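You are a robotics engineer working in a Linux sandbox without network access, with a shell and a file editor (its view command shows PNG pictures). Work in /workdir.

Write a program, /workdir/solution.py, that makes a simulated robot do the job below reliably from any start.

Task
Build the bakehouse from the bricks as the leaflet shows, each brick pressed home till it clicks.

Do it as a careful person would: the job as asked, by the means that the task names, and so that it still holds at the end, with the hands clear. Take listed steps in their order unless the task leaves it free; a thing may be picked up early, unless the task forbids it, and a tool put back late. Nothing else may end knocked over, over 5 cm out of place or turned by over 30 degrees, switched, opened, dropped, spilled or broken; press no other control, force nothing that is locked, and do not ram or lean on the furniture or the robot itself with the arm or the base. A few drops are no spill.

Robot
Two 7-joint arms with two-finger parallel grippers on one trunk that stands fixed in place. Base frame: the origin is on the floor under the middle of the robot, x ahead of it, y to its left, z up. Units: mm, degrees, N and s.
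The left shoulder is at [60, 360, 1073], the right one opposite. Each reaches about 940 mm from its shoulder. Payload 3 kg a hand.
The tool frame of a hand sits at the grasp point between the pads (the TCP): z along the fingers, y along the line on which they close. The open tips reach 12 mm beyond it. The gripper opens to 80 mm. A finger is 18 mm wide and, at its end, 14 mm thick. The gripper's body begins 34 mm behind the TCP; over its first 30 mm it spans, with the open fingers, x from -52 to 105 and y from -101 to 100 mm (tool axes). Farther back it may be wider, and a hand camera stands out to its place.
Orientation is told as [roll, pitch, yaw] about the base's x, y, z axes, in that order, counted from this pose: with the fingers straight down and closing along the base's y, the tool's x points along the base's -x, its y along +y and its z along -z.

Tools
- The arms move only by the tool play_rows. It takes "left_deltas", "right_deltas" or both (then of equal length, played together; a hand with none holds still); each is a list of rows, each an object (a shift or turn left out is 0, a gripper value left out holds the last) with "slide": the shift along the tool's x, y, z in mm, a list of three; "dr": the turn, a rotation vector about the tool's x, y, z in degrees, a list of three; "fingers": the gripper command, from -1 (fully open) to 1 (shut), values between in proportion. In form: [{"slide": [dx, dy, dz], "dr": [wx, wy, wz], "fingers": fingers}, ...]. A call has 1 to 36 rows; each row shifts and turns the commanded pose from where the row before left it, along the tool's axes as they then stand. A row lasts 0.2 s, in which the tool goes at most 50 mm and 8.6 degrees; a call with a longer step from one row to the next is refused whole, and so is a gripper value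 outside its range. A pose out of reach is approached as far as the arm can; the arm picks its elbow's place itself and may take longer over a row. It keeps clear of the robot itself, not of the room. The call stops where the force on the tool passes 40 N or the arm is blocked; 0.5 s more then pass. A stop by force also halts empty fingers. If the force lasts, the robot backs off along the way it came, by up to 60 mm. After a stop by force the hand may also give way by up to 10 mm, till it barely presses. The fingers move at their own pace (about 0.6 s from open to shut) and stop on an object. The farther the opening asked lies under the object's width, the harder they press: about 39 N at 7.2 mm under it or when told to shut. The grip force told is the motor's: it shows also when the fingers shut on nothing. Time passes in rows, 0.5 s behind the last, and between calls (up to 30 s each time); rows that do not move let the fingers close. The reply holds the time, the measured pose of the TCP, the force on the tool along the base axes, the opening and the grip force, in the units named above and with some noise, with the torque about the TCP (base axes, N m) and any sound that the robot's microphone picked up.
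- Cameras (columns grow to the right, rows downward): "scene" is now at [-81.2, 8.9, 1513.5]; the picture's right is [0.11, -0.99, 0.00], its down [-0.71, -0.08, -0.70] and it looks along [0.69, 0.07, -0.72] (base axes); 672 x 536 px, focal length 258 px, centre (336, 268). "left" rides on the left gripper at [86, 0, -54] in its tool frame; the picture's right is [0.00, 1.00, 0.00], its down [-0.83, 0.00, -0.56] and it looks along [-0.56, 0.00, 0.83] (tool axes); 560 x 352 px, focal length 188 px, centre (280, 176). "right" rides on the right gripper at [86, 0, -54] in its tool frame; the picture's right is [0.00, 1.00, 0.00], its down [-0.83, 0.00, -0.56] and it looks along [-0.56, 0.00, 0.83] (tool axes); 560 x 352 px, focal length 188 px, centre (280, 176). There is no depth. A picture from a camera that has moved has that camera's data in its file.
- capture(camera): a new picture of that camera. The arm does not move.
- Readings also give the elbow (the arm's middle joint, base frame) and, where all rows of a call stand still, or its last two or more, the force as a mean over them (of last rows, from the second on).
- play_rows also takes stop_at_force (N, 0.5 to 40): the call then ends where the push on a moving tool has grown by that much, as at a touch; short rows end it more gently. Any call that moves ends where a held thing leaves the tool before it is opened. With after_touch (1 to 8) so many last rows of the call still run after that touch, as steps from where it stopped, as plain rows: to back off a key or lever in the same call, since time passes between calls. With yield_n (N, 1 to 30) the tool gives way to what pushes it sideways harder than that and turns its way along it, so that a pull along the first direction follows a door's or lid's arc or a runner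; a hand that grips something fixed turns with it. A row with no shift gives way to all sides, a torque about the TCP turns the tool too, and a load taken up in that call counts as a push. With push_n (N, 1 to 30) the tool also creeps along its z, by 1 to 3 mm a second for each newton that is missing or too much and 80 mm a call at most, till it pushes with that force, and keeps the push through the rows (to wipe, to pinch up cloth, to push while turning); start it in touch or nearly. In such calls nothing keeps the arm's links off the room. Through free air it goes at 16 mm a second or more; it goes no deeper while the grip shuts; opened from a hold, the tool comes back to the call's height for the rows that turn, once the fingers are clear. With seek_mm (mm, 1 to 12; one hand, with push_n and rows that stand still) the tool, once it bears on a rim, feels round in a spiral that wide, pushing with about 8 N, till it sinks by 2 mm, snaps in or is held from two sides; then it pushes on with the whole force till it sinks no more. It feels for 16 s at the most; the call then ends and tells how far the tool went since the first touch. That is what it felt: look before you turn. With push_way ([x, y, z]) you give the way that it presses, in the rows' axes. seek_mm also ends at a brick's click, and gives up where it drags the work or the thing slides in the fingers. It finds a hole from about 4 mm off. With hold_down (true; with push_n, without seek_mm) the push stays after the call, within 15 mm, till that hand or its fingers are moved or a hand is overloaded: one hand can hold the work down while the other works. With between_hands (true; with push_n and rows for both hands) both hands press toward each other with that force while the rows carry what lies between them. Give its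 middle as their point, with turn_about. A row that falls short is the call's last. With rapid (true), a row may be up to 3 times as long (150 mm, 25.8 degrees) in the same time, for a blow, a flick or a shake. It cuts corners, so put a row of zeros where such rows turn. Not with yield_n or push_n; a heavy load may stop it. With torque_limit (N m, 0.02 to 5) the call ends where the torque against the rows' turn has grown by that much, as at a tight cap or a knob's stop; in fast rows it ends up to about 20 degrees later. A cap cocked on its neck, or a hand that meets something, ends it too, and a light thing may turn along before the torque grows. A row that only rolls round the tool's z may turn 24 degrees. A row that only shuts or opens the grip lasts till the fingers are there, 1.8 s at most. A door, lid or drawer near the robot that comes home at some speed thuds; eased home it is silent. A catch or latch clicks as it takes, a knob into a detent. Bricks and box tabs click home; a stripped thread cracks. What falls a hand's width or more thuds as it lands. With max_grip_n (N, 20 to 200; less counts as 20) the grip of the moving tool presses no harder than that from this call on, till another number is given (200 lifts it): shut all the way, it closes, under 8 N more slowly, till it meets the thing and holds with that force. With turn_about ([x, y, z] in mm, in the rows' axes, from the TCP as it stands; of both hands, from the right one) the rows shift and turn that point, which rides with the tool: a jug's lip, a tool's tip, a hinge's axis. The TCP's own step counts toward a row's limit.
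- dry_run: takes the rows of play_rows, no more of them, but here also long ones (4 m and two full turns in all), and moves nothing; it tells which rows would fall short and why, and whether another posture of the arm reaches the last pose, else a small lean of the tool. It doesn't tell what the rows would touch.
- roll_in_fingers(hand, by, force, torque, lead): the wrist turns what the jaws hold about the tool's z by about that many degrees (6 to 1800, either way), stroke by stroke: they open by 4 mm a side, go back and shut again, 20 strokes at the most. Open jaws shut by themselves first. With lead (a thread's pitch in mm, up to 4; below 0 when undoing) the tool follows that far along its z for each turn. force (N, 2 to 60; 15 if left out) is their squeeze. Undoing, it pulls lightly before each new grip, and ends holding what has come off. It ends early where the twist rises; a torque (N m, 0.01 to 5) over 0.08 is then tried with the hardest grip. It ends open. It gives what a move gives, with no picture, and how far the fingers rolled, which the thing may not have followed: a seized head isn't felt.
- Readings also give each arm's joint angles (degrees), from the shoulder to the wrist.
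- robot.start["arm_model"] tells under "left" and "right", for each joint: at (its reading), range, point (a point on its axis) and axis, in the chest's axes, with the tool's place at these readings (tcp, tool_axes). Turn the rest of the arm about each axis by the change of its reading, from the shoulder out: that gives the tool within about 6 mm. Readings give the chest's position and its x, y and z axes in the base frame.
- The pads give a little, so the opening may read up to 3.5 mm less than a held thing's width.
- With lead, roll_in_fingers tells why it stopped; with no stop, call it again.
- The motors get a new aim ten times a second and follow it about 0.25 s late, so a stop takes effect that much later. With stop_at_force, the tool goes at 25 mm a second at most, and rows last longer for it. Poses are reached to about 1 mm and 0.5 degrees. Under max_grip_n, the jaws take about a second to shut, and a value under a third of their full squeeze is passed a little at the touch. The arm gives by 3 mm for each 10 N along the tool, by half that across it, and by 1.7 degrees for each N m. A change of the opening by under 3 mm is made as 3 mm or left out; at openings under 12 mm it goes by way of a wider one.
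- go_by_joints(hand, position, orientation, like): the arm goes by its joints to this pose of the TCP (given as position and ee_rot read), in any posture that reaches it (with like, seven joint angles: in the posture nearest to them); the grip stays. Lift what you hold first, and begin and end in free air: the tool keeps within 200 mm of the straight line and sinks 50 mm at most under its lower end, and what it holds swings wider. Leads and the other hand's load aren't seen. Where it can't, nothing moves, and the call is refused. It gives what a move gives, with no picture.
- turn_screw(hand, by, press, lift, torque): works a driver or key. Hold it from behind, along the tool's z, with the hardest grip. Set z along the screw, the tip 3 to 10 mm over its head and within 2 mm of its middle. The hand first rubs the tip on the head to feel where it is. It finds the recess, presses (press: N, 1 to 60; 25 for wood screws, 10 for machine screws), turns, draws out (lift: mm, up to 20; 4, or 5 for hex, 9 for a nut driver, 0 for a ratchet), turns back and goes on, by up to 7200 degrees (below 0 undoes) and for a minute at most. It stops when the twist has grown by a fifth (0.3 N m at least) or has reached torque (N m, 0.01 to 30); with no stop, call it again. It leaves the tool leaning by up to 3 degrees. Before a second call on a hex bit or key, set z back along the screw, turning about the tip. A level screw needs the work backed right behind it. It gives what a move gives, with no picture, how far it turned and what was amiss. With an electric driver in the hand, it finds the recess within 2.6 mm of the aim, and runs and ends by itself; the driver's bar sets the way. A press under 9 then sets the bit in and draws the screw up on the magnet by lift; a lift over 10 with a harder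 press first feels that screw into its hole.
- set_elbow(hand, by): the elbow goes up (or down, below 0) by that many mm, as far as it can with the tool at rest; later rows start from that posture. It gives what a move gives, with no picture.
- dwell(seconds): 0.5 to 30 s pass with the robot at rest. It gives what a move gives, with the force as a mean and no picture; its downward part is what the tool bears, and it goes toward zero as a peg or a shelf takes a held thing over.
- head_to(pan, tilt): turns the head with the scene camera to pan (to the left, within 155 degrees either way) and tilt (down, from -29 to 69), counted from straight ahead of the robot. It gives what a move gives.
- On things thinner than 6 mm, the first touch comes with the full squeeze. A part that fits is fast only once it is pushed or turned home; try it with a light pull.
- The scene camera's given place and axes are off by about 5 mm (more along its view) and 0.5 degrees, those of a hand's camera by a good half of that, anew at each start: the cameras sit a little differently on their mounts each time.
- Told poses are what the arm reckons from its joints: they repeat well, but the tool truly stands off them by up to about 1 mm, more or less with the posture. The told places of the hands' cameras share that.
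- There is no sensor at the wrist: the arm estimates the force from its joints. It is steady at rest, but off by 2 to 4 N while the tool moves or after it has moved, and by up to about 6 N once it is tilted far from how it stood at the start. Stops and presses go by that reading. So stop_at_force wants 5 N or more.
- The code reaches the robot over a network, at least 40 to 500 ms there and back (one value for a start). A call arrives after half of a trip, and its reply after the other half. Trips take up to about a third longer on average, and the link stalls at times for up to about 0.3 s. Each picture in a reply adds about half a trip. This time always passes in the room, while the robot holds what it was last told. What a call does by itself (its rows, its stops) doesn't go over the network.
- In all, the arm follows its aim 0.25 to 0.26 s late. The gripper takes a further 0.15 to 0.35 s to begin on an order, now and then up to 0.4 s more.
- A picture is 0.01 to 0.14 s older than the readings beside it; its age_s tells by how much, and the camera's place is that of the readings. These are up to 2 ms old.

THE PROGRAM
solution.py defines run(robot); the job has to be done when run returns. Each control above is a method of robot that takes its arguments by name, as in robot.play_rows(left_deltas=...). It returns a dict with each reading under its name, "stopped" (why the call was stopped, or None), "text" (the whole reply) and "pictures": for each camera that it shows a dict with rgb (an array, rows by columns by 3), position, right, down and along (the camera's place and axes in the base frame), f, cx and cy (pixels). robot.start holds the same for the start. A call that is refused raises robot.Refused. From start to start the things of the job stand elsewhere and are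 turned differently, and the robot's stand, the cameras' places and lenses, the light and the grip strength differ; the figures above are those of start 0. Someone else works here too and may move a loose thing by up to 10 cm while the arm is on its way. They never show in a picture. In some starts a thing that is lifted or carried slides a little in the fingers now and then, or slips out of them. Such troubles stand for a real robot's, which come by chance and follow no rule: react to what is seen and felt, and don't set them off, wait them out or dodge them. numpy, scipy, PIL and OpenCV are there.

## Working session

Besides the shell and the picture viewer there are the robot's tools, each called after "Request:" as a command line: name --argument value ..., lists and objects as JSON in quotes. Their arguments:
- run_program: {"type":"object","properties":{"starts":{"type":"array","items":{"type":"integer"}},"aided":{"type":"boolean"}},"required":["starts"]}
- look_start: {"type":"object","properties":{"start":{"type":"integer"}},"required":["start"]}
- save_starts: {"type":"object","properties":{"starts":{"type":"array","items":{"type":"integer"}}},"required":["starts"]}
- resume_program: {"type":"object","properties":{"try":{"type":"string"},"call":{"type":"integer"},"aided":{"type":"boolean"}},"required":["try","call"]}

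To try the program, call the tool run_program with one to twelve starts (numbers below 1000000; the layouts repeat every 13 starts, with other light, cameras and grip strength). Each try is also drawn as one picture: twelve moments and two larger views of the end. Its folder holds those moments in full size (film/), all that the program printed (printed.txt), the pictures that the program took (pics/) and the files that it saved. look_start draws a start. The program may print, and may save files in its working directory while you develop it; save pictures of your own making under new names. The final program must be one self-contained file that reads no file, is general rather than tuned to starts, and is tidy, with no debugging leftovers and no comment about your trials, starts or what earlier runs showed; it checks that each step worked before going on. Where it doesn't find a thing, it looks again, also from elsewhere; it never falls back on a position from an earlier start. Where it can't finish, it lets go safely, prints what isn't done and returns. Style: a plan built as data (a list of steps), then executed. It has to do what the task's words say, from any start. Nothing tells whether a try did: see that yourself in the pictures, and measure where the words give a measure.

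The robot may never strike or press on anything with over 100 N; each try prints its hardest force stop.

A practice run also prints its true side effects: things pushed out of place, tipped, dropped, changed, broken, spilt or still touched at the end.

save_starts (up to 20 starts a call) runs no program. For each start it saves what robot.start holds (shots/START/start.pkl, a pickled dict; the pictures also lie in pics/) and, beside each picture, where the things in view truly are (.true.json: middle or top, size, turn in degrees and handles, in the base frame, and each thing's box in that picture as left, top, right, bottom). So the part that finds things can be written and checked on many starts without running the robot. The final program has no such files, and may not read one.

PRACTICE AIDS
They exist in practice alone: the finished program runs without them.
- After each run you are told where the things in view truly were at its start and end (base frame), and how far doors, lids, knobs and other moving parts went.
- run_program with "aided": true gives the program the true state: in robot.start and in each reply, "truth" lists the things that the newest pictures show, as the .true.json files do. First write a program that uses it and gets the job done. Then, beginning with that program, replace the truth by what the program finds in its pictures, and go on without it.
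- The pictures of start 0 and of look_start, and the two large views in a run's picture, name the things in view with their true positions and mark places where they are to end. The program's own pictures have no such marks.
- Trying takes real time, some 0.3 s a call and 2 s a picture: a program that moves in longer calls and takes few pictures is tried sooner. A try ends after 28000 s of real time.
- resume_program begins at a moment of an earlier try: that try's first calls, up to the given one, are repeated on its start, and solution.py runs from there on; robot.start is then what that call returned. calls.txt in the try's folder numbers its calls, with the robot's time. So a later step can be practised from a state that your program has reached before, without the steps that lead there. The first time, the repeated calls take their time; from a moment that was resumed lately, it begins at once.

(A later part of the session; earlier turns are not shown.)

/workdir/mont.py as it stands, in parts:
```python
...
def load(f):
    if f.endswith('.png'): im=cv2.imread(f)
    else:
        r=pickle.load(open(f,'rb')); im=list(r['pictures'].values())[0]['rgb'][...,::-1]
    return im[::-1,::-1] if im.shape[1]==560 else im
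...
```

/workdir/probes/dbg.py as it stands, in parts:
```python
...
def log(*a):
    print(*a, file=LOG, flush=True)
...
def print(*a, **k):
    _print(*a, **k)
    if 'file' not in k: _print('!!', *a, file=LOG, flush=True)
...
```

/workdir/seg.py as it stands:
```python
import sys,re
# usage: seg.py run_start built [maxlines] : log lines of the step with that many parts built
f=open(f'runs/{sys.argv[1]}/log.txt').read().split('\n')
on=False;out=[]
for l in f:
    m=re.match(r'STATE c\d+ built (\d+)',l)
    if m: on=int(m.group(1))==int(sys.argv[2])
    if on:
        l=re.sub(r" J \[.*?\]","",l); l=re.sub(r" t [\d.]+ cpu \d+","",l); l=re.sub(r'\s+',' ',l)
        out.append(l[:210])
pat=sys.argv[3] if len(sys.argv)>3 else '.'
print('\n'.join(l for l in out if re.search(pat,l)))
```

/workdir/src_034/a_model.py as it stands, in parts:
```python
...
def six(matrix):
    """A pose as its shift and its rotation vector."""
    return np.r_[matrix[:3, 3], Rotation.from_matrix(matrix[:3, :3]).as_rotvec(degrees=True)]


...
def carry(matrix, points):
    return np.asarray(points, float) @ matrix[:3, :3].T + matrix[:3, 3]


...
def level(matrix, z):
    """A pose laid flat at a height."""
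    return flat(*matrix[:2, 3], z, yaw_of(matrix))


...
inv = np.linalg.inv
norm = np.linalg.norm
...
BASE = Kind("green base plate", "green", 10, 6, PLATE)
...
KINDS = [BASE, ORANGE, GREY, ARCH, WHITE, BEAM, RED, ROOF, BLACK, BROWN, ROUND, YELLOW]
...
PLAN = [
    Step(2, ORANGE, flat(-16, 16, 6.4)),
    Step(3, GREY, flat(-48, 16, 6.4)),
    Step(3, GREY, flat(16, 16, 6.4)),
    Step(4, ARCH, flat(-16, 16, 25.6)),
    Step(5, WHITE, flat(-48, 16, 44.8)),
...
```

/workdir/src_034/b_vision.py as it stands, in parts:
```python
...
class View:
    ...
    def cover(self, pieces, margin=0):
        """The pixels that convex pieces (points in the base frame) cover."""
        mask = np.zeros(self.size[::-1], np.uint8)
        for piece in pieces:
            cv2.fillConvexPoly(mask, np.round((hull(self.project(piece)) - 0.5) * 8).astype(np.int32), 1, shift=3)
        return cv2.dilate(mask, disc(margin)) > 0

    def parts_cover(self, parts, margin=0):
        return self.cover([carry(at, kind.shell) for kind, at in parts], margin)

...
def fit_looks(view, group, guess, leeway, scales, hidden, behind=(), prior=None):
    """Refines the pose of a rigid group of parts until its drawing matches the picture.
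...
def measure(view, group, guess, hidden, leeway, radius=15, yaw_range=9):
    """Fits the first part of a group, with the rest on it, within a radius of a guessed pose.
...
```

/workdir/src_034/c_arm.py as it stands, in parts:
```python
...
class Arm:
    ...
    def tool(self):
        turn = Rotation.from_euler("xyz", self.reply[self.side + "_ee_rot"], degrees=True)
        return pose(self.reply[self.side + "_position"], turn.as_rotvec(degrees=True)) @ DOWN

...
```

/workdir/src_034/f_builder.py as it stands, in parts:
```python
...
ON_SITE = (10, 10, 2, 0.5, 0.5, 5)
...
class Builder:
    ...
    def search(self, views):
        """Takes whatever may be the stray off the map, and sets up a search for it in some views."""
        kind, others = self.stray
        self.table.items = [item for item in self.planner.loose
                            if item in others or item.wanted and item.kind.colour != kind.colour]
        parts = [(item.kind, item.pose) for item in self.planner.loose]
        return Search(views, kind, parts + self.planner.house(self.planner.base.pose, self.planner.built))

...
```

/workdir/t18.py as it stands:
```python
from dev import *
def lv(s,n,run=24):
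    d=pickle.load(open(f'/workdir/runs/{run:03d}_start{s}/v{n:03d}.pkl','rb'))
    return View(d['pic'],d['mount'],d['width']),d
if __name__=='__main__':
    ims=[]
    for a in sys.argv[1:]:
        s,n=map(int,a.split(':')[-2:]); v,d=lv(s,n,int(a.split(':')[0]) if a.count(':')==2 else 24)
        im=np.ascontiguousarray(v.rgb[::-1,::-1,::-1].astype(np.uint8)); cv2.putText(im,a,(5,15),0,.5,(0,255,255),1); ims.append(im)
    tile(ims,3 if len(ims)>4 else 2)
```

```bash
cd /workdir; export OMP_NUM_THREADS=1 OPENBLAS_NUM_THREADS=1; python seg.py 034_start200 0 | head -120
```

```text
STATE c52 built 0 next orange plate
 look v020 c54 left at [665.8 -0.8 811.1] -41
 examine x -> red slope [667.77 -4.24 739.33 0. 0. -41.9 ] 0.29 
PERFORM Carry left red slope [667.77 -4.24 -41.9 ] tilt 0 [585. -30. 18.1]
 play c56 l 10 {'stop_at_force': 7} at [664.8 -1.2 754.9] off [ 0.24 0.28 0.45 -0.2 -0.1 -0.2 ] F [-0.1, -1.2, 2.0] w 40.0 
 play c57 l 1 {'max_grip_n': 200} at [665. -1.3 755.1] off [ 0.03 0.34 0.25 0.2 0.3 -0.2 ] F [-0.9, -0.5, 1.4] w 31.3 
 look v021 c59 left at [664.6 -0.9 789.6] -42
 load [ 0.4 0.01 0. -0. -0. -0.32] 0.45
 look v022 c61 left at [581.3 -30.8 785.4] 18
 play c62 l 10 {'stop_at_force': 7} at [581.2 -32.4 755. ] off [-0.06 -1.06 -1.4 -0.2 0. -0.18] F [-1.2, 1.7, 6.3] w 31.3 
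 play c63 l 1 {'max_grip_n': 20} at [580.8 -32.1 754.9] off [ 0.23 -0.65 -1.3 -0.1 0. -0.28] F [0.1, -0.3, 5.2] w 31.3 
 play c64 l 1 {'max_grip_n': 20} at [580.9 -31.4 752.8] off [-0.1 -0.02 0.8 -0.1 0. -0.28] F [0.2, -1.0, 0.3] w 41.0 
STATE c65 built 0 next orange plate
 play c66 l 21 at [637.4 479.2 974.6] off [ 1.72 -1.95 -1.6 -0.1 0.3 -0.2 ] F [0.0, -1.8, 0.8] w 41.0 
 look v023 c69 right at [623.6 82.5 813.1] 90
 examine x -> white round brick [625.13 82.85 739.46 0. 0. -0.54] 0.36 
PERFORM Carry right white round brick [625.13 82.85 -0.54] tilt 0 [585. 75. 89.46]
 play c71 r 8 {'stop_at_force': 7} at [625.5 82.4 759.1] off [ 0.44 -0.38 -0.25 0. -0.3 0.26] F [0.7, 2.3, 1.6] w 24.8 
 play c72 r 1 {'max_grip_n': 200} at [625.4 83.1 759.4] off [-0.26 -0.27 -0.55 0. -0.3 0.26] F [0.5, 1.6, 1.0] w 15.1 
 look v024 c74 right at [624.6 81.7 793.4] 89
 load [-0.7 0.13 0. -0. 0. 0. ] 0.72
 look v025 c76 right at [584.6 75.4 788.8] 89
 play c77 r 9 {'stop_at_force': 7} at [585.8 77. 759.2] off [-1.06 -0.65 -1.29 0.2 -0.1 -0.34] F [-0.7, 1.6, 3.0] w 15.1 
 play c78 r 1 {'max_grip_n': 20} at [585.8 77. 759.2] off [-1.06 -0.65 -1.29 0.2 -0.1 -0.34] F [-0.4, 2.0, 3.2] w 15.1 
 play c79 r 1 {'max_grip_n': 20} at [585.4 76.5 757.7] off [-0.55 -0.25 0.2 0.1 -0.1 -0.34] F [0.1, 2.9, 2.1] w 24.8 
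STATE c80 built 0 next orange plate
 play c81 r 22 at [ 642.2 -479.1 973.4] off [-2.47 -0.41 -0.4 0. 0.1 -0.5 ] F [0.5, 0.9, 2.0] w 24.8 
 look v026 c84 left at [780.4 55.5 819.5] -66
 measure green base plate [780.37 55.82 739.84 0.35 0.01 -80.71] 0.38
PERFORM Drag left green base plate [780.37 55.82 -80.71] tilt 0 [-80. -20. 0.]
 play c86 l 8 {'stop_at_force': 7} at [780.7 55.4 763.2] off [-0.52 0.13 -2.25 -0.1 -0.1 -0.31] F [-1.0, -0.7, 3.3] w 56.2 
 play c87 l 3 {'push_n': 7} at [781. 55.5 763.1] off [-0.55 0.45 -2.15 -0. -0.2 -0.21] F [-3.3, -0.7, 6.4] w 56.5 
 play c88 l 17 {'push_n': 7} at [702.3 36.6 763. ] off [ 0.46 1.64 0.1 -0.1 -0.1 -0.2 ] F [2.1, 0.4, 8.0] w 55.8 
 play c89 l 2 at [699.8 36.2 804. ] off [ 0.7 -2.45 3.99 -0.1 0.2 0.1 ] F [-0.2, -0.7, 1.0] w 56.2 
 look v027 c92 left at [666.4 54.9 940.3] 153
 measure green base plate [701.2 40.2 741.68 -0.22 0.65 -75.76] 0.71
STATE c92 built 0 next orange plate
 play c94 r 26 at [ 856.3 -114.1 824.4] off [2.33 0.79 0.6 0.02 0. 0.4 ] F [-1.4, 2.1, 2.8] w 0.0 
 look v028 c96 right at [ 854.5 -113.4 823.6] 176
 examine x -> red brick [ 884.83 -116.25 739.38 0. 0. -34.16] 0.39 
PERFORM Drag right red brick [ 884.83 -116.25 -34.16] tilt 35 [-60. 0. 0.]
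 play c98 r 8 {'stop_at_force': 7} at [ 885.2 -115.7 778.5] off [ 1.33 -0.58 -1.33 0.16 0.2 0.2 ] F [-0.9, 1.2, 5.3] w 0.0 
 play c99 r 3 {'push_n': 7} at [ 885.5 -115.7 778.5] off [ 1.57 -0.6 -1.16 0.16 0.2 0.2 ] F [-2.0, 1.7, 6.6] w 0.0 
 play c100 r 13 {'push_n': 7} at [ 825.4 -115.1 778.2] off [-0.29 -0.59 0.16 0.14 0. 0.08] F [1.9, 1.7, 6.8] w 0.0 
 play c101 r 2 at [ 824.3 -116. 819.4] off [-3.03 1.01 2.51 -0.43 -0.4 -0.24] F [-1.5, 2.6, 2.0] w 0.0 
STATE c102 built 0 next orange plate
 look v029 c105 left at [633.2 404.1 809.3] -66
 examine x -> orange plate [631.33 402.26 739.31 0. 0. 23.19] 0.32 
PERFORM Carry left orange plate [631.33 402.26 23.19] tilt 0 step
 play c107 l 9 {'stop_at_force': 7} at [631.5 402.8 754.1] off [ 0.43 0.37 0.95 0.2 -0.1 -0.01] F [-0.7, -0.5, 0.5] w 40.0 
 play c108 l 1 {'max_grip_n': 200} at [631.5 402.7 754.3] off [ 0.34 0.33 0.75 0.2 -0. -0.01] F [-0.4, -0.4, 0.0] w 31.0 
 look v030 c110 left at [631.6 403.1 789.1] -67
 load [ 0.49 -0.03 -0. -0. 0. 0.02] 0.53
 look v031 c112 left at [711.5 59.9 791.2] -76
 measure green base plate [700.86 40.45 739.87 0.35 0.16 -75.66] 0.34
 load [ 0.59 0.02 -0. -0. -0. 0.23] 0.43
 seat: part off [ 0.42 -1.18 30.5 -0.1 0.1 -0.21]
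 play c114 l 8 {'stop_at_force': 7} at [712.8 60.8 768.6] off [ 0.11 0.34 -0.4 0.1 0.1 0.11] F [-0.4, -0.7, 1.0] w 31.0 
 look v032 c115 left at [712.8 60.8 768.6] -76
 measure green base plate [700.74 40.29 739.86 0.28 0.13 -75.66] 0.37
 load [ 0.5 0.02 -0. -0. -0. 0.25] 0.44
 seat: part off [ 0.1 0.24 7.9 -0.1 0.1 -0.09]
 play c119 l 4 at [713. 60.7 768. ] off [-0.4 1.18 -2.4 -0.44 -0.06 0.05] F [0.6, -1.8, 5.0] w 29.2 
 play c120 l 4 at [712.2 59.9 768.3] off [-1.19 0.55 -3.34 -0.18 -0.16 0.16] F [3.1, -2.8, 9.8] w 28.8 
 settled [ 0.85 0.53 1.1 -0.2 0.1 -0.09]
 bear c121 l 9 at [712.4 59.8 767.5] off [ -1.67 2.15 -14.51 -0.8 -0.1 -0.1 ] F [-0.9, -0.4, 33.2] w 28.8 
 bear c122 l 3 at [712.4 60. 767.4] off [ -2.67 3.77 -15.6 -1.1 -0.3 -0. ] F [2.9, -2.5, 33.1] w 28.8 
 bear c123 l 4 at [712.5 60.1 767.3] off [ -2.99 4.4 -17.92 -1.2 -0.3 -0.1 ] F [0.1, -1.1, 38.6] w 28.8 
 RUB 0.7 2.2
 bear c124 l 9 at [712.7 60.2 767.4] off [-0.28 1.15 -2.72 -0.3 0.1 -0.1 ] F [3.6, -0.5, 14.7] w 28.8 
 bear c125 l 35 at [712.8 59.5 767.4] off [-0.98 1.07 -2.72 -0.2 -0. -0.1 ] F [1.3, -1.3, 11.6] w 28.8 
 bear c126 l 5 at [712.3 59.8 767.3] off [-1.64 2.06 -8.62 -0.6 -0.1 -0.1 ] F [3.3, -2.4, 20.9] w 28.8 
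 bear c127 l 5 at [712.1 60. 767.2] off [ -2.61 3.49 -15.59 -1.1 -0.3 -0.1 ] F [2.1, -2.3, 31.6] w 28.8 
 bear c128 l 4 at [712.1 60.2 767.2] off [ -2.79 4.05 -18.01 -1.2 -0.3 -0.1 ] F [-0.8, -0.8, 37.2] w 28.8 
 RUB 2.0 3.8
 bear c129 l 9 at [712.1 60.4 767.3] off [ 0.06 0.61 -2.72 -0.1 -0.1 -0.1 ] F [1.1, -1.6, 13.4] w 28.8 
 bear c130 l 35 at [712.4 59.6 766.7] off [-0.79 0.71 -2.11 -0.1 -0.2 -0.1 ] F [1.8, -3.1, 12.2] w 28.8 
 bear c131 l 5 at [712.2 59.6 766.6] off [-1.8 1.93 -8.62 -0.5 -0.4 -0.1 ] F [3.2, -2.7, 22.0] w 28.8 
 bear c132 l 5 at [712.3 60. 764.9] off [ -2.63 3.71 -13.99 -1.2 -0.5 -0. ] F [2.9, -3.2, 30.8] w 28.8 
 bear c133 l 4 at [712.2 60. 764.8] off [ -3.01 4.1 -17.91 -1.3 -0.5 -0.1 ] F [-1.2, -1.4, 38.4] w 28.8 
 bear c134 l 10 at [712.3 60.2 765.2] off [ 0.27 0.17 -0.4 -0.2 -0.2 -0.1 ] F [1.9, -2.7, 11.5] w 28.8 
 PUSHED gap 4.5 clicked False orange plate tool off home [-0.58 -0.36 -4.5 -0. -0.3 -0.01]
 play c135 l 1 at [711.6 60.2 765.2] off [ 0.44 -0.5 3.6 0.1 -0. -0.1 ] F [1.0, -1.3, 5.7] w 28.8 
 play c136 l 1 at [710.3 61.3 765.7] off [ 1.82 -1.49 3.1 0.5 0.3 -0.1 ] F [0.3, -1.1, 1.1] w 28.8 
 look v033 c138 left at [711.9 60.2 793.1] -76
!! Trying again, since the orange plate isn't held by its sides.
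 play c140 RAISED at [683.2 73.7 915.4] stopped in row 18 (left hand): the held thing left the tool; the commanded pose is now the measured one
!! While recovering: the orange plate has left the fingers.
MAP 739.85 [('red brick', [825.0, -116.0], 0.84, 1), ('white brick', [768.0, 499.0], 0.78, 1), ('grey brick', [765.0, -79.0], 0.88, 1), ('grey brick', [758.0, -247.0], 0.85, 1), ('long brown plate', [752.0, 288
 look v034 c142 left at [664.6 58.9 940.1] 153
 measure green base plate [697.03 37.28 741. 0.01 0.44 -75.18] 0.87
 look v035 c144 left at [654.8 494.7 915. ] -167
 look v036 c146 left at [668.6 320.7 914.6] 176
 look v037 c148 left at [642.4 153.9 915.1] 160
 look v038 c151 right at [ 656.1 -494.7 914.3] 168
 look v039 c153 right at [ 669. -321.2 915. ] -176
 look v040 c155 right at [ 641.6 -153.7 915.8] -160
 look v041 c158 left at [645.8 62.8 844.9] 153
 look v042 c160 left at [688.7 39.7 822.6] 148
 look v043 c162 left at [643.7 33.6 843.9] -162
 look v044 c164 left at [684.9 54.8 822.2] -117
 look v045 c166 left at [685.8 13.2 844.3] -72
 look v046 c168 left at [672. 49.9 821.8] -27
 look v047 c170 left at [676.3 36.4 821.6] 68
!! Standing the fallen orange plate up.
 play c172 l 11 {'stop_at_force': 7} at [680.3 47.4 765.7] off [-0.72 0.26 1.07 -0.01 -0.2 -0.16] F [-2.9, -2.3, -0.7] w 40.0 
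 play c173 l 1 {'max_grip_n': 200} at [680.3 47.6 765.6] off [-0.91 0.35 1. 0.16 0.3 0.03] F [-3.5, -3.3, -1.0] w 31.3 
 look v048 c176 left at [784.1 232. 789. ] -116
 play c177 l 10 {'stop_at_force': 7} at [784.1 233.2 759.6] off [-0.48 -0.24 -1.65 -0.22 -0.1 -0.03] F [-1.4, -1.2, 3.1] w 31.3 
 play c178 l 1 {'max_grip_n': 20} at [784.1 233.2 759.6] off [-0.48 -0.24 -1.65 -0.22 -0.1 -0.03] F [-1.2, -1.4, 3.3] w 31.3 
 play c179 l 1 {'max_grip_n': 20} at [783.7 232.9 758.2] off [-0.09 -0.47 -0.23 -0.22 -0.1 -0.03] F [-1.9, -1.7, 0.1] w 41.4 
 look v049 c182 left at [742.3 232.8 843.3] 169
 look v050 c184 left at [789.2 222.8 820.2] 164
 look v051 c186 left at [747.9 203.3 843.5] -146
 look v052 c188 left at [782.7 234.8 821.7] -101
 look v053 c190 left at [757.6 203.3 847.5] -56
 look v054 c192 left at [770.9 227.6 821.4] -11
 look v055 c194 left at [779.2 216.3 821.3] 84
!! Standing the fallen orange plate up.
 play c196 l 11 {'stop_at_force': 7} at [770.7 212.9 758.3] off [ 1.23 0.43 0.36 0.06 -0.1 0.1 ] F [-0.4, -0.6, 0.8] w 41.0 
```

```bash
cd /workdir; export OMP_NUM_THREADS=1 OPENBLAS_NUM_THREADS=1; cat > t39.py <<'EOF'
import re,glob,numpy as np,collections
rows=[]
for f in sorted(glob.glob('runs/03[0-4]_*/log.txt')+glob.glob('runs/02[6-9]_*/log.txt')):
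    seq=[]
    for l in open(f):
        m=re.match(r'\s+bear c(\d+) (\w) (\d+)\s+at \[([^\]]*)\].*F \[([^\]]*)\] w ([\d.]+)(.*)',l)
        if m:
            seq.append((float(m.group(4).split()[2]),float(m.group(5).split(',')[2]),int(m.group(3)),'click' in m.group(7)))
        elif 'RUB' in l: seq.append('R')
        elif 'PUSHED' in l:
            m=re.match(r'\s+PUSHED gap ([-\d.]+) clicked (\w+) (.*?)( tool off.*)?$',l)
            if m.group(3)!='bare' and seq:
                z0=seq[-1][0]-float(m.group(1))
                rows.append((m.group(3),f[5:-8],' '.join(s if s=='R' else f"{s[0]-z0:.1f}/{s[1]:.0f}{'*' if s[3] else ''}" for s in seq),seq[0][0]-z0))
            seq=[]
        elif 'settled' in l or 'PRESS' in l: seq=[]
c=collections.Counter(r[0] for r in rows)
print(c)
for k in c:
    rs=[r for r in rows if r[0]==k and r[3]>2.9]
    print('==',k,len(rs),'of',c[k])
    for r in rs[:40]: print('  ',r[1],r[2])
EOF
python t39.py | cut -c1-200; python - <<'EOF'
import re,glob,numpy as np
J={'left':[],'right':[]}
for f in glob.glob('/workdir/runs/03[1-4]_*/log.txt'):
    if '200' in f: continue
    for l in open(f):
        m=re.search(r'look v\d+ c\d+ (\w+) .* J \[([^\]]*)\]',l)
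        if m: J[m.group(1)].append(list(map(float,m.group(2).split(','))))
for s in J:
    a=np.array(J[s]); print(s,len(a)); print(np.percentile(a,[0,0.1,1,50,99,99.9,100],axis=0).round())
EOF
```

```text
Counter({'white brick': 80, 'grey brick': 66, 'red slope': 66, 'white round brick': 55, 'black brick': 41, 'orange plate': 36, 'red brick': 34, 'white arch': 33, 'brown brick': 33, 'long brown plate':
== orange plate 11 of 36
   026_start22 3.7/19 1.7/22 1.7/25 1.7/1
   026_start25 3.8/21 2.6/25 2.6/27 2.8/2
   026_start33 3.8/20 2.8/24 2.4/25 2.0/2
   034_start200 6.8/33 6.7/33 6.6/39 R 6.7/15 6.7/12 6.6/21 6.5/32 6.5/37 R 6.6/13 6.0/12 5.9/22 4.2/31 4.1/38 4.5/12
   034_start200 4.4/20 3.6/24 1.4/25 1.7/4
   034_start200 4.4/23 1.5/22 1.5/30 1.5/4
   034_start200 4.1/20 3.8/24 3.2/28 R 3.4/5 3.4/5 3.1/15 3.1/26 3.1/28 R 3.2/5 3.1/4 3.0/15 3.0/26 3.0/29 3.2/3
   034_start203 3.6/20 3.4/24 2.4/26 R 2.5/5 2.6/4 2.5/15 2.5/24 2.1/28 1.9/-1
   034_start206 3.5/18 1.4/22 1.3/28 1.4/1
   034_start207 3.5/19 2.5/23 1.7/26 1.1/2
   034_start211 4.0/21 3.8/25 2.8/28 R 2.9/6 2.9/6 2.8/16 2.7/27 2.5/30 R 2.5/6 2.5/5 2.4/14 2.4/26 2.4/30 2.5/3
== grey brick 8 of 66
   026_start21 4.4/18 4.2/24 4.2/24 5.0/0
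   026_start22 3.7/20 3.7/26 3.7/26 3.8/-1
   026_start25 4.0/20 -1.0/3*
   031_start102 4.3/20 4.2/25 4.1/29 R 4.2/5 4.4/4 4.3/13 4.3/24 4.3/27 R 4.1/3 3.2/1 0.2/10 -0.2/26* 0.2/0
   031_start103 3.9/19 3.9/24 3.9/30 R 3.9/5 4.1/6 4.0/15 3.9/25 3.9/30 R 4.1/6 4.1/7 4.1/16 4.0/26 4.0/31 4.1/1
   031_start107 4.5/20 4.5/23 4.5/26 R 4.7/5 2.5/1 0.4/10 -1.8/22* -1.6/2
   034_start206 4.2/21 4.2/26 4.0/29 R 4.1/6 4.0/5 3.9/14 3.9/25 3.9/28 R 4.0/5 4.0/5 4.0/14 4.0/26 4.0/28 4.1/1
   034_start210 3.9/20 3.7/26 -0.9/21* -0.5/2
== white arch 4 of 33
   031_start100 4.0/19 -0.8/17* -0.7/2
   031_start102 4.3/19 4.2/25 4.2/28 R 4.4/5 3.0/2 -0.1/7* 0.1/-0
   031_start103 4.3/20 4.3/24 4.2/27 R 4.3/4 4.2/5 4.2/13 4.1/23 4.0/28 R 4.0/4 4.0/3 4.0/12 4.0/22 3.9/26 4.1/-2
   034_start210 6.2/4
== white brick 28 of 80
   026_start18 4.9/20 4.8/24 4.8/24 4.1/2
   026_start18 4.6/21 -0.2/20* 0.0/5
   026_start21 3.7/21 3.5/26 3.5/26 3.0/1
   026_start24 3.6/19 3.3/25 3.3/25 3.4/2
   026_start25 4.0/20 3.9/25 3.9/25 4.0/2
   026_start25 4.0/19 3.9/25 3.9/25 4.1/1
   026_start25 3.9/20 3.8/27 3.8/27 3.8/2
   026_start25 3.8/20 3.7/27 3.7/27 4.0/3
   026_start25 3.6/21 3.6/28 3.6/28 3.7/3
   026_start25 3.6/19 3.6/26 3.6/26 3.8/2
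   026_start25 3.6/19 3.4/26 3.4/26 3.6/2
   026_start25 3.6/20 3.6/27 3.6/26 3.9/2
   026_start25 3.3/18 3.3/25 3.3/25 3.6/4
   026_start25 3.9/21 3.7/26 3.6/26 3.8/3
   026_start25 3.9/22 3.8/28 3.8/28 3.7/3
   026_start25 3.7/20 3.6/27 3.6/27 3.8/2
   026_start25 3.8/19 3.7/27 3.7/27 4.0/3
   026_start25 3.9/21 3.9/26 3.9/26 4.8/1
   026_start25 3.7/20 3.7/28 3.7/28 3.9/2
   026_start25 3.8/21 3.8/27 3.8/27 3.9/3
   026_start25 3.7/20 3.7/27 3.6/27 3.3/3
   031_start101 4.4/19 4.2/23 4.2/28 R 4.2/5 2.9/2 0.0/10* 0.0/0
   031_start102 3.9/18 3.8/24 3.6/29 R 3.7/5 3.6/3 3.6/13 -0.8/18* -0.5/-0
   031_start103 3.9/19 3.9/27 3.8/29 R 3.7/5 2.6/2 -0.2/11* -0.2/1
   034_start202 4.2/19 4.2/25 4.2/29 R 4.2/5 2.8/4 0.1/12* 0.1/1
   034_start204 3.8/20* 3.6/26 3.5/30 R 3.5/6 3.5/4 3.5/12 3.3/24 3.2/28 R 3.2/4 3.2/7 3.1/17 3.0/26 2.9/31 3.0/4
   034_start206 3.6/20 3.5/25 3.4/28 R 3.6/5 2.3/3 -0.2/10 -0.7/26* -0.4/1
   034_start207 3.8/18 3.6/24 3.6/28 R 3.7/4 2.5/4 -0.3/10* 0.0/2
== long brown plate 14 of 30
   026_start13 3.0/18 0.5/21 0.1/24* 0.9/2
   026_start18 3.0/18 0.2/19 0.1/23 0.8/1
   026_start22 2.9/17 0.0/20 -0.2/24 0.2/1*
   026_start28 3.1/18 0.3/21 0.1/26 0.5/2*
   026_start30 3.0/18 0.2/21* 0.4/0
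   031_start100 3.1/18 0.3/20 -0.4/28* 0.4/2
   031_start101 2.9/17 0.2/21 -0.4/28* 0.1/0
   031_start105 3.3/19 0.1/22* 0.4/2
   031_start106 3.0/17 0.2/22* 0.5/3
   034_start202 3.2/22* 2.9/28 2.7/32 R 2.7/7 2.7/5 2.7/16 2.6/28 2.6/31 R 2.6/6 2.6/7 2.6/18 2.5/29 2.5/32 2.5/4
   034_start204 3.2/20 -0.1/21* 0.2/2
   034_start206 3.1/18 0.3/21 -0.2/29* 0.2/1
   034_start208 3.4/20 0.2/23* 0.3/4
   034_start209 3.0/19 0.5/23 0.0/30* 0.0/4
== red brick 11 of 34
   026_start21 4.0/19 3.7/24 3.7/24 3.9/1
   026_start23 4.4/22 4.4/26 4.4/26 4.5/1
   026_start25 4.1/23 4.0/28 4.0/28 4.0/5
   026_start33 4.0/20 3.1/25 2.3/25 3.6/1
   031_start106 4.1/21 4.1/24 4.1/28 R 4.1/6 2.9/4 0.1/9* 0.2/-0
   031_start107 3.5/17 3.3/25 3.0/28 R 3.1/5 2.1/1 -0.6/7 -0.9/25* -0.9/-2
   034_start201 3.7/18 3.7/23 3.6/28 R 3.8/4 2.8/3 -0.2/9 -0.5/24* 0.4/-2
   034_start202 4.0/19 4.0/25 3.9/28 R 3.9/5 2.9/4 0.1/11* 0.2/2
   034_start205 4.3/20 4.1/26 4.1/29 R 3.0/4 2.9/4 -0.1/11 -0.4/28* -0.3/2
   034_start206 3.6/20 3.5/27 3.4/30 R 3.5/6 2.3/6 -0.3/13 -0.7/28* -0.4/4
   034_start211 3.9/19 3.8/25 3.5/28 R 3.5/4 2.3/1 -0.3/10 -0.7/27* -0.5/-1
== red slope 5 of 66
   026_start18 3.9/19 3.7/26 3.7/26 3.9/2
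   026_start18 4.0/18 4.0/24 4.0/24 4.2/2
   026_start22 4.4/18 4.3/24 4.3/24 4.5/-1
   026_start22 4.6/20 4.6/24 4.6/24 4.5/-1
   026_start25 2.9/17 0.4/21 0.3/26* 0.5/3
== black brick 20 of 41
   026_start13 4.1/21 3.9/27 3.9/27 4.0/1
   026_start13 4.0/19 4.0/24 4.0/24 4.2/1
   026_start14 4.1/21 4.0/27 3.9/27 4.0/4
   026_start14 3.9/19 3.8/26 3.8/26 3.8/1
   026_start22 4.0/16 4.0/22 4.0/22 4.6/-2
   026_start22 4.1/18 4.1/24 4.1/24 4.8/-0
   026_start22 4.0/17 3.9/23 3.9/23 3.9/-2
   026_start22 3.7/17 3.7/23 3.7/22 3.9/-1
   026_start25 4.1/20 4.1/26 4.1/26 4.3/3
   026_start25 4.0/21 3.9/29 3.9/29 4.1/4
   026_start30 4.0/21 2.5/22 -2.1/4
   026_start33 4.1/20 3.4/24 3.3/25 3.2/1
   031_start100 4.2/24 4.2/28 4.2/31 R 4.2/8 2.8/6 0.0/12* 0.1/4
   031_start101 3.8/20 -0.0/18* 0.5/-1
   034_start202 3.9/19 3.8/25 3.6/29 R 3.8/5 2.7/4 -0.2/10 -0.4/26* -0.1/1
   034_start204 3.6/18 3.6/24 3.5/27 R 3.6/4 2.6/1 -0.5/7* -0.5/-2
   034_start205 4.2/20 4.0/25 4.0/29 R 4.0/4 2.8/4 -0.0/11* -0.0/-0
   034_start206 3.7/22 -0.3/21* -0.1/3
   034_start207 4.3/19 4.2/24 4.1/28 R 4.3/6 3.0/2 0.0/10* 0.1/0
   034_start209 4.1/20 4.0/27 -0.7/23* -0.2/3
== brown brick 6 of 33
   026_start13 4.0/17 3.9/22 3.9/22 3.9/0
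   026_start13 4.0/20 3.8/27 3.8/27 4.0/4
   026_start25 3.9/22 3.8/28 3.8/27 4.8/2
   026_start25 3.8/20 -0.4/19* -0.3/3
   031_start102 4.0/18 3.7/24 -0.6/5* 11.8/-2
   034_start209 4.0/20 4.0/25 3.8/29 R 3.8/5 2.9/6 -0.1/13* -0.1/5
== white round brick 36 of 55
   026_start14 4.0/21 3.5/26 3.5/26 3.6/3
   026_start18 4.3/18 3.3/24 3.2/26 2.5/0
   026_start21 3.9/23 -1.6/26 -2.3/28* -2.1/3
   026_start23 4.3/19 4.3/25 4.3/25 4.3/0
   026_start23 4.1/20 4.0/28 4.0/28 4.1/2
   026_start23 4.0/19 4.0/25 3.9/25 4.1/-0
   026_start23 4.0/20 4.0/26 4.0/26 4.2/1
   026_start23 4.1/20 4.1/27 4.1/27 4.2/0
   026_start23 4.3/21 4.2/26 4.2/26 4.2/0
   026_start23 4.1/18 4.1/26 4.1/26 4.3/-0
   026_start23 4.1/20 4.1/28 4.1/28 4.2/0
   026_start23 4.0/20 3.9/27 3.9/27 4.1/1
   026_start23 4.4/19 4.4/24 4.4/24 4.2/-0
   026_start23 4.0/18 3.9/24 3.9/24 4.0/-1
   026_start23 4.0/20 3.9/28 3.9/28 4.1/1
   026_start23 4.1/21 4.0/28 4.0/28 4.2/2
   026_start23 4.1/20 4.1/27 4.1/27 4.2/1
   026_start23 4.0/20 4.0/25 4.0/25 4.2/-1
   026_start23 4.0/19 4.0/26 4.0/26 4.1/0
   026_start23 4.1/19 4.1/25 4.1/25 4.3/0
   026_start23 4.1/17 4.0/25 4.0/25 4.2/-2
   026_start23 3.1/18 2.9/25 2.9/25 2.9/1
   026_start23 3.9/19 3.5/26 3.5/26 3.6/-0
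   026_start23 3.2/20 3.1/27 3.1/27 3.0/2
   026_start25 4.5/23 -0.4/21* -0.3/4
   026_start28 5.4/21 5.2/25 5.1/24 4.7/2
   026_start28 5.4/21 4.8/23 4.8/24 4.9/0
   026_start28 4.7/21 4.4/25 4.4/25 4.7/1
   026_start28 4.5/20 4.2/26 4.2/26 4.4/2
   026_start28 4.1/20 3.7/25 3.7/25 3.1/4
   026_start30 3.5/18 1.0/18 0.6/25 0.8/-0
   031_start100 4.1/21 4.0/25 3.2/28 R 0.1/1 0.8/1 -0.4/13 -0.7/26* -0.6/3
   031_start103 4.1/20 4.0/25 3.9/28 R 4.0/6 2.1/3 -0.1/12* 0.0/3
   034_start203 4.1/20 3.0/23 1.7/25 -1.4/-1
   034_start204 4.1/18 4.0/22 3.8/27 R 3.7/4 3.7/2 3.7/12 3.5/22 -0.2/20 0.0/-3
   034_start208 4.3/21 4.2/26 4.0/28 R 4.2/5 2.3/4 -0.1/15* 0.0/4
== yellow slope 6 of 30
   026_start22 3.8/19 -0.5/16* -0.4/-1
   026_start23 4.0/20 3.8/25 3.8/25 3.9/1
   026_start24 3.9/19 3.5/25 3.5/26 3.2/-0
   031_start102 4.2/17 4.1/23 4.1/25 R 4.2/2 3.3/1 0.3/7* 0.3/-2
   031_start106 4.0/20 3.8/24 3.7/28 R 3.8/4 2.4/3 -0.7/9* -0.4/0
   031_start107 3.1/17 -1.3/16* -1.4/-2
left 1169
[[ -40.   15.  -56.   39. -149.  -13. -198.]
 [ -32.   15.  -53.   39.  -85.  -13. -197.]
 [ -17.   19.  -43.   44.  -70.  -10. -189.]
 [  24.   41.   -4.  103.    2.   39.  -86.]
 [  60.   72.   30.  136.   49.   83.   84.]
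 [  72.   76.   45.  136.   58.   95.   96.]
 [  73.   76.   47.  136.   59.   97.   97.]]
right 1449
[[ -76.   12.  -62.   37. -163.  -15. -202.]
 [ -76.   16.  -52.   39. -101.  -12. -202.]
 [ -46.   18.  -46.   42.  -80.  -10. -191.]
 [  18.   42.   -2.  100.   -4.   40.  -89.]
 [  64.   73.   59.  136.   50.   86.   88.]
 [  71.   77.   71.  136.   59.   95.  112.]
 [  71.   78.   73.  138.   64.   95.  119.]]
```

```bash
cd /workdir; export OMP_NUM_THREADS=1 OPENBLAS_NUM_THREADS=1; cat > t40.py <<'EOF'
from t18 import *
import re
K={k.name:k for k in KINDS}
# all seat views of run 034 at steps 11, 13 (low seats beside the tall house) and the failing ones
cases=[(204,69),(206,40),(207,85),(209,85),(211,82),(211,101)]
for s in range(201,212):
    L=open(f'runs/034_start{s}/log.txt').read().split('\n')
    for i,l in enumerate(L):
        m=re.search(r'look v(\d+)',l)
        if m and i+3<len(L) and 'measure green' in L[i+1] and ('load' in L[i+2] or 'isn' in L[i+2]):
            d=pickle.load(open(f'runs/034_start{s}/v{int(m.group(1)):03d}.pkl','rb'))
            if (d['built'] in (11,13) and s<208 or 'isn' in L[i+2]) and (s,int(m.group(1))) not in cases: cases.append((s,int(m.group(1))))
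for s,n in cases:
    v,d=lv(s,n,34)
    group=[(BASE,np.eye(4))]+[(st.kind,st.at) for st in PLAN[:d['built']]]
    hidden=v.blind|v.cover([carry(v.tool@d['load'][1],K[d['load'][0]].box)],4)
    near=[(k,d['base']@at) for k,at in group[1:] if norm(carry(d['base']@at,k.shell)-v.eye,axis=1).min()<45]
    out=[]
    for h in (hidden,hidden|v.parts_cover(near,10)):
        for r in (15,0):
            f=measure(v,group,d['base'],h,ON_SITE,r)
            out.append('None' if not f else f"{six(inv(d['base'])@f.pose)[[0,1,5]]} {f.misfit:.2f}")
    print(s,n,d['built'],len(near),round(min([norm(carry(d['base']@at,k.shell)-v.eye,axis=1).min() for k,at in group])),' | '.join(out),flush=True)
EOF
python t40.py
```

```text
204 69 8 0 93 None | [ 0.71  0.35 -0.27] 0.61 | None | [ 0.71  0.35 -0.27] 0.61
206 40 2 0 76 None | [-0.45 -0.05 -0.27] 0.44 | None | [-0.45 -0.05 -0.27] 0.44
207 85 11 2 35 [-1.99 -1.71  0.17] 0.65 | None | [-2.2  -1.66 -0.09] 0.59 | None
209 85 11 2 39 [-1.43 -1.4   0.43] 0.62 | None | [-1.42 -1.48  0.5 ] 0.61 | None
211 82 2 0 72 None | [-0.32 -0.32  0.74] 0.47 | None | [-0.32 -0.32  0.74] 0.47
211 101 2 0 76 None | [-0.56  0.03  0.  ] 0.50 | None | [-0.56  0.03  0.  ] 0.50
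201 79 11 1 43 [ 0.61  0.41 -0.15] 0.61 | [ 0.52  0.4  -0.08] 0.61 | [ 0.61  0.41 -0.15] 0.61 | [ 0.52  0.4  -0.08] 0.61
201 80 11 3 35 [-0.23  0.3   0.25] 0.62 | [-0.22  0.27  0.23] 0.60 | [-0.23  0.3   0.25] 0.62 | [-0.22  0.27  0.23] 0.60
201 87 13 0 114 [-0.13  0.06 -0.28] 0.47 | [-0.13  0.06 -0.27] 0.47 | [-0.13  0.06 -0.28] 0.47 | [-0.13  0.06 -0.27] 0.47
201 88 13 0 100 [-0.99  0.22  0.1 ] 0.45 | [-0.86  0.04  0.21] 0.45 | [-0.99  0.22  0.1 ] 0.45 | [-0.86  0.04  0.21] 0.45
202 80 11 0 67 [ 0.45 -0.87  0.17] 0.78 | [ 0.65 -0.99 -0.05] 0.63 | [ 0.45 -0.87  0.17] 0.78 | [ 0.65 -0.99 -0.05] 0.63
202 81 11 3 33 [-0.24  0.39 -0.05] 0.73 | [-0.11  0.31 -0.03] 0.73 | [-0.24  0.39 -0.05] 0.73 | [-0.11  0.31 -0.03] 0.73
202 88 13 0 49 [ 0.18  0.4  -0.21] 0.65 | [ 0.08  0.4  -0.12] 0.64 | [ 0.18  0.4  -0.21] 0.65 | [ 0.08  0.4  -0.12] 0.64
202 89 13 1 35 [-0.02  0.37  0.25] 0.64 | [0.   0.31 0.16] 0.65 | [-0.02  0.37  0.25] 0.64 | [0.   0.31 0.16] 0.65
203 79 11 1 41 [-0.17 -0.62  0.03] 0.59 | [-0.16 -0.57 -0.02] 0.58 | [-0.17 -0.62  0.03] 0.59 | [-0.16 -0.57 -0.02] 0.58
203 80 11 3 35 [ 0.12  0.03 -0.19] 0.60 | [ 0.11  0.   -0.18] 0.59 | [ 0.15  0.01 -0.19] 0.60 | [ 0.11  0.   -0.18] 0.59
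203 91 13 0 63 [ 1.76 -1.43  0.34] 0.77 | [ 0.73 -1.15  0.03] 0.60 | [ 1.76 -1.43  0.34] 0.77 | [ 0.73 -1.15  0.03] 0.60
203 92 13 1 37 [-0.67  0.31 -0.4 ] 0.61 | [-0.67  0.39 -0.37] 0.62 | [-0.67  0.31 -0.4 ] 0.61 | [-0.67  0.39 -0.37] 0.62
204 106 11 0 53 [ 3.62 -0.73  0.28] 0.75 | None | [ 3.62 -0.73  0.28] 0.75 | None
204 107 11 2 33 [-1.07 -0.14 -0.23] 0.73 | [-1.14 -0.14 -0.22] 0.77 | [-1.45 -0.41 -0.45] 0.75 | [-1.25 -0.44 -0.36] 0.79
205 78 11 1 44 [-0.58  0.95  0.08] 0.67 | [-0.52  0.84 -0.09] 0.66 | [-0.54  0.9   0.01] 0.65 | [-0.56  0.84 -0.06] 0.66
205 79 11 3 37 [-0.03 -0.1  -0.18] 0.65 | [-0.   -0.14 -0.18] 0.65 | [-0.03 -0.1  -0.18] 0.65 | [-0.   -0.14 -0.18] 0.65
205 92 13 0 54 [ 0.6   0.47 -0.03] 0.64 | [ 0.46  0.34 -0.05] 0.60 | [ 0.6   0.47 -0.03] 0.64 | [ 0.46  0.34 -0.05] 0.60
205 93 13 1 40 [-0.32 -0.12  0.11] 0.64 | [-0.28 -0.19  0.04] 0.65 | [-0.32 -0.12  0.11] 0.64 | [-0.28 -0.19  0.04] 0.65
206 95 11 0 56 [ 0.32  0.95 -0.24] 0.62 | [ 0.06  0.85 -0.12] 0.56 | [ 0.32  0.95 -0.24] 0.62 | [ 0.06  0.85 -0.12] 0.56
206 96 11 2 33 [-0.28 -0.1   0.09] 0.59 | [-0.18 -0.11  0.16] 0.55 | [-0.28 -0.1   0.11] 0.56 | [-0.3  -0.07  0.08] 0.55
206 103 13 0 48 [ 2.07  0.54 -0.03] 0.67 | [ 1.7   0.32 -0.1 ] 0.70 | [ 2.07  0.54 -0.03] 0.67 | [ 1.7   0.32 -0.1 ] 0.70
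206 104 13 3 35 [-0.12 -0.05  0.03] 0.72 | [-0.03 -0.18 -0.24] 0.72 | [ 0.   -0.36 -0.09] 0.67 | [-0.04 -0.28 -0.  ] 0.66
207 84 11 0 57 [0.21 0.52 0.14] 0.82 | [-1.53 -0.77 -0.04] 0.73 | [0.21 0.52 0.14] 0.82 | [-1.53 -0.77 -0.04] 0.73
207 105 11 0 61 [ 1.33 -0.24 -0.17] 0.79 | [-0.04 -0.88  0.13] 0.68 | [ 1.33 -0.24 -0.17] 0.79 | [-0.04 -0.88  0.13] 0.68
207 106 11 2 37 [-0.91 -0.71  0.3 ] 0.66 | [-0.92 -0.68  0.3 ] 0.67 | [-0.82 -0.78  0.26] 0.77 | [-1.04 -0.73  0.24] 0.59
207 113 13 0 67 [ 0.35 -0.36 -0.19] 0.63 | [ 0.27 -0.41 -0.09] 0.64 | [ 0.35 -0.36 -0.19] 0.63 | [ 0.27 -0.41 -0.09] 0.64
207 114 13 1 39 [-0.39 -0.27  0.27] 0.69 | [-0.53 -0.26  0.4 ] 0.69 | [-0.39 -0.27  0.27] 0.69 | [-0.53 -0.26  0.4 ] 0.69
209 104 11 2 39 [-1.81 -1.51  0.07] 0.87 | None | None | None
```

```bash
cd /workdir; export OMP_NUM_THREADS=1 OPENBLAS_NUM_THREADS=1; cat > t41.py <<'EOF'
from t18 import *
K={k.name:k for k in KINDS}
cases=[(204,69),(206,40),(207,85),(209,85),(211,82),(211,101),(202,80),(202,81),(203,91),(204,106),(204,107),(206,103),(206,104),(207,84),(207,105),(207,106),(209,84),(209,103),(209,104),(201,79),(201,80)]
for s,n in cases:
    v,d=lv(s,n,34)
    group=[(BASE,np.eye(4))]+[(st.kind,st.at) for st in PLAN[:d['built']]]
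    hidden=v.blind|v.cover([carry(v.tool@d['load'][1],K[d['load'][0]].box)],4)
    sh=lambda f:'None' if not f else f"{six(inv(d['base'])@f.pose)[[0,1,2,5]]} {f.misfit:.2f}"
    t=time.time()
    fits=[measure(v,group,d['base'],hidden,ON_SITE,r) for r in (15,0)]
    best=min(filter(None,fits),key=lambda f:f.misfit,default=None)
    out=[sh(best)]
    for i in range(2):
        if best:
            best=fit_looks(v,group,best.pose,ON_SITE,(1.2,0.8,0.7),hidden,prior=level(best.pose,d['table'])); out.append(sh(best))
    out.append('coarse '+sh(fit_looks(v,group,d['base'],ON_SITE,(2.2,1.6,1.2,0.8,0.7),hidden)))
    print(s,n,d['built'],' | '.join(out),round(time.time()-t,1),flush=True)
EOF
python t41.py
```

```text
204 69 8 [ 0.71  0.35 -0.94 -0.27] 0.61 | [ 0.71  0.38 -0.92 -0.27] 0.61 | [ 0.72  0.35 -0.97 -0.28] 0.62 | coarse [ 0.71  0.4  -1.17 -0.29] 0.63 3.1
206 40 2 [-0.45 -0.05 -0.61 -0.27] 0.44 | [-0.46 -0.06 -0.69 -0.28] 0.44 | [-0.46 -0.06 -0.69 -0.28] 0.44 | coarse [-0.46 -0.06 -0.68 -0.28] 0.44 3.5
207 85 11 [-1.99 -1.71 -0.38  0.17] 0.65 | [-2.07 -1.65 -0.67 -0.03] 0.56 | [-2.07 -1.65 -0.64 -0.06] 0.54 | coarse [-1.86 -1.64 -0.27  0.32] 0.68 4.9
209 85 11 [-1.43 -1.4  -0.19  0.43] 0.62 | [-1.33 -1.38 -0.04  0.45] 0.59 | [-1.37 -1.38 -0.08  0.44] 0.58 | coarse [-1.4  -1.36  0.04  0.44] 0.70 5.1
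211 82 2 [-0.32 -0.32 -0.25  0.74] 0.47 | [-0.33 -0.32 -0.25  0.74] 0.46 | [-0.33 -0.32 -0.25  0.74] 0.47 | coarse [-0.33 -0.32 -0.25  0.74] 0.46 3.6
211 101 2 [-0.56  0.03 -0.38  0.  ] 0.50 | [-0.55  0.01 -0.4  -0.  ] 0.50 | [-0.55  0.01 -0.39 -0.  ] 0.50 | coarse [-0.55  0.02 -0.39  0.01] 0.50 3.5
202 80 11 [ 0.65 -0.99 -0.26 -0.05] 0.63 | [ 0.67 -1.02 -0.32 -0.02] 0.62 | [ 0.68 -1.04 -0.36 -0.02] 0.62 | coarse [ 0.68 -1.03 -0.34 -0.03] 0.62 6.4
202 81 11 [-0.11  0.31 -0.84 -0.03] 0.73 | [-0.09  0.31 -0.92 -0.05] 0.73 | [-0.07  0.31 -1.01 -0.07] 0.73 | coarse [-0.14  0.34 -0.91 -0.01] 0.74 6.6
203 91 13 [ 0.73 -1.15 -0.11  0.03] 0.60 | [ 1.   -1.31 -0.32 -0.01] 0.55 | [ 0.98 -1.3  -0.4  -0.01] 0.55 | coarse [ 0.99 -1.3  -0.37 -0.04] 0.54 8.1
204 106 11 [ 3.62 -0.73  0.35  0.28] 0.75 | [ 3.   -0.92 -0.16  0.06] 0.71 | [ 2.39 -0.87 -0.79 -0.14] 0.62 | coarse [ 2.3  -0.41  0.5   0.54] 0.87 6.0
204 107 11 [-1.07 -0.14 -0.04 -0.23] 0.73 | [-0.97 -0.2   0.11 -0.16] 0.71 | [-0.98 -0.23  0.09 -0.14] 0.71 | coarse [-1.24  0.03 -0.56 -0.49] 0.68 5.2
206 103 13 [ 2.07  0.54  0.15 -0.03] 0.67 | [ 1.96  0.62  0.1  -0.06] 0.66 | [1.77 0.54 0.12 0.03] 0.64 | coarse [ 1.8   0.44  0.14 -0.08] 0.63 7.8
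206 104 13 [-0.03 -0.18  0.36 -0.24] 0.72 | [-0.04 -0.19  0.37 -0.12] 0.70 | [-0.03 -0.2   0.35 -0.14] 0.71 | coarse [ 0.03 -0.18  0.3  -0.18] 0.73 8.0
207 84 11 [-1.53 -0.77 -0.14 -0.04] 0.73 | [-2.26 -0.81 -0.88 -0.06] 0.57 | [-2.31 -0.86 -0.99 -0.02] 0.58 | coarse [-2.15 -0.74 -0.81 -0.07] 0.62 5.8
207 105 11 [-0.04 -0.88 -0.26  0.13] 0.68 | [-0.47 -0.93 -1.02 -0.1 ] 0.60 | [-0.59 -0.96 -1.15 -0.14] 0.60 | coarse [-0.37 -0.89 -0.94 -0.03] 0.62 7.2
207 106 11 [-0.91 -0.71 -0.22  0.3 ] 0.66 | [-0.88 -0.72 -0.12  0.31] 0.65 | [-0.87 -0.73 -0.12  0.32] 0.65 | coarse [-0.95 -0.77 -0.1   0.23] 0.67 7.1
209 84 11 [ 1.19 -0.55  0.26  0.09] 0.67 | [ 0.93 -0.53 -0.23 -0.09] 0.61 | [ 0.97 -0.52 -0.24 -0.06] 0.61 | coarse [ 0.96 -0.21 -0.38 -0.26] 0.64 9.1
209 103 11 [-0.78 -0.3  -0.46 -0.02] 0.63 | [-0.83 -0.32 -0.56 -0.02] 0.62 | [-0.81 -0.34 -0.55  0.  ] 0.62 | coarse [-0.83 -0.15 -0.66 -0.18] 0.64 9.6
209 104 11 [-1.81 -1.51 -0.68  0.07] 0.87 | [-2.92 -2.12 -1.16  0.18] 0.76 | [-2.5  -2.03 -0.18  0.24] 0.65 | coarse [-1.09 -0.01 -1.49 -0.14] 0.87 8.8
201 79 11 [ 0.61  0.41 -0.99 -0.15] 0.61 | [ 0.52  0.43 -0.95 -0.07] 0.60 | [ 0.53  0.45 -0.95 -0.04] 0.60 | coarse [ 0.62  0.36 -0.96 -0.22] 0.59 9.6
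201 80 11 [-0.22  0.27 -0.76  0.23] 0.60 | [-0.21  0.29 -0.91  0.24] 0.61 | [-0.22  0.3  -0.89  0.24] 0.61 | coarse [-0.21  0.3  -0.92  0.22] 0.61 8.3
```

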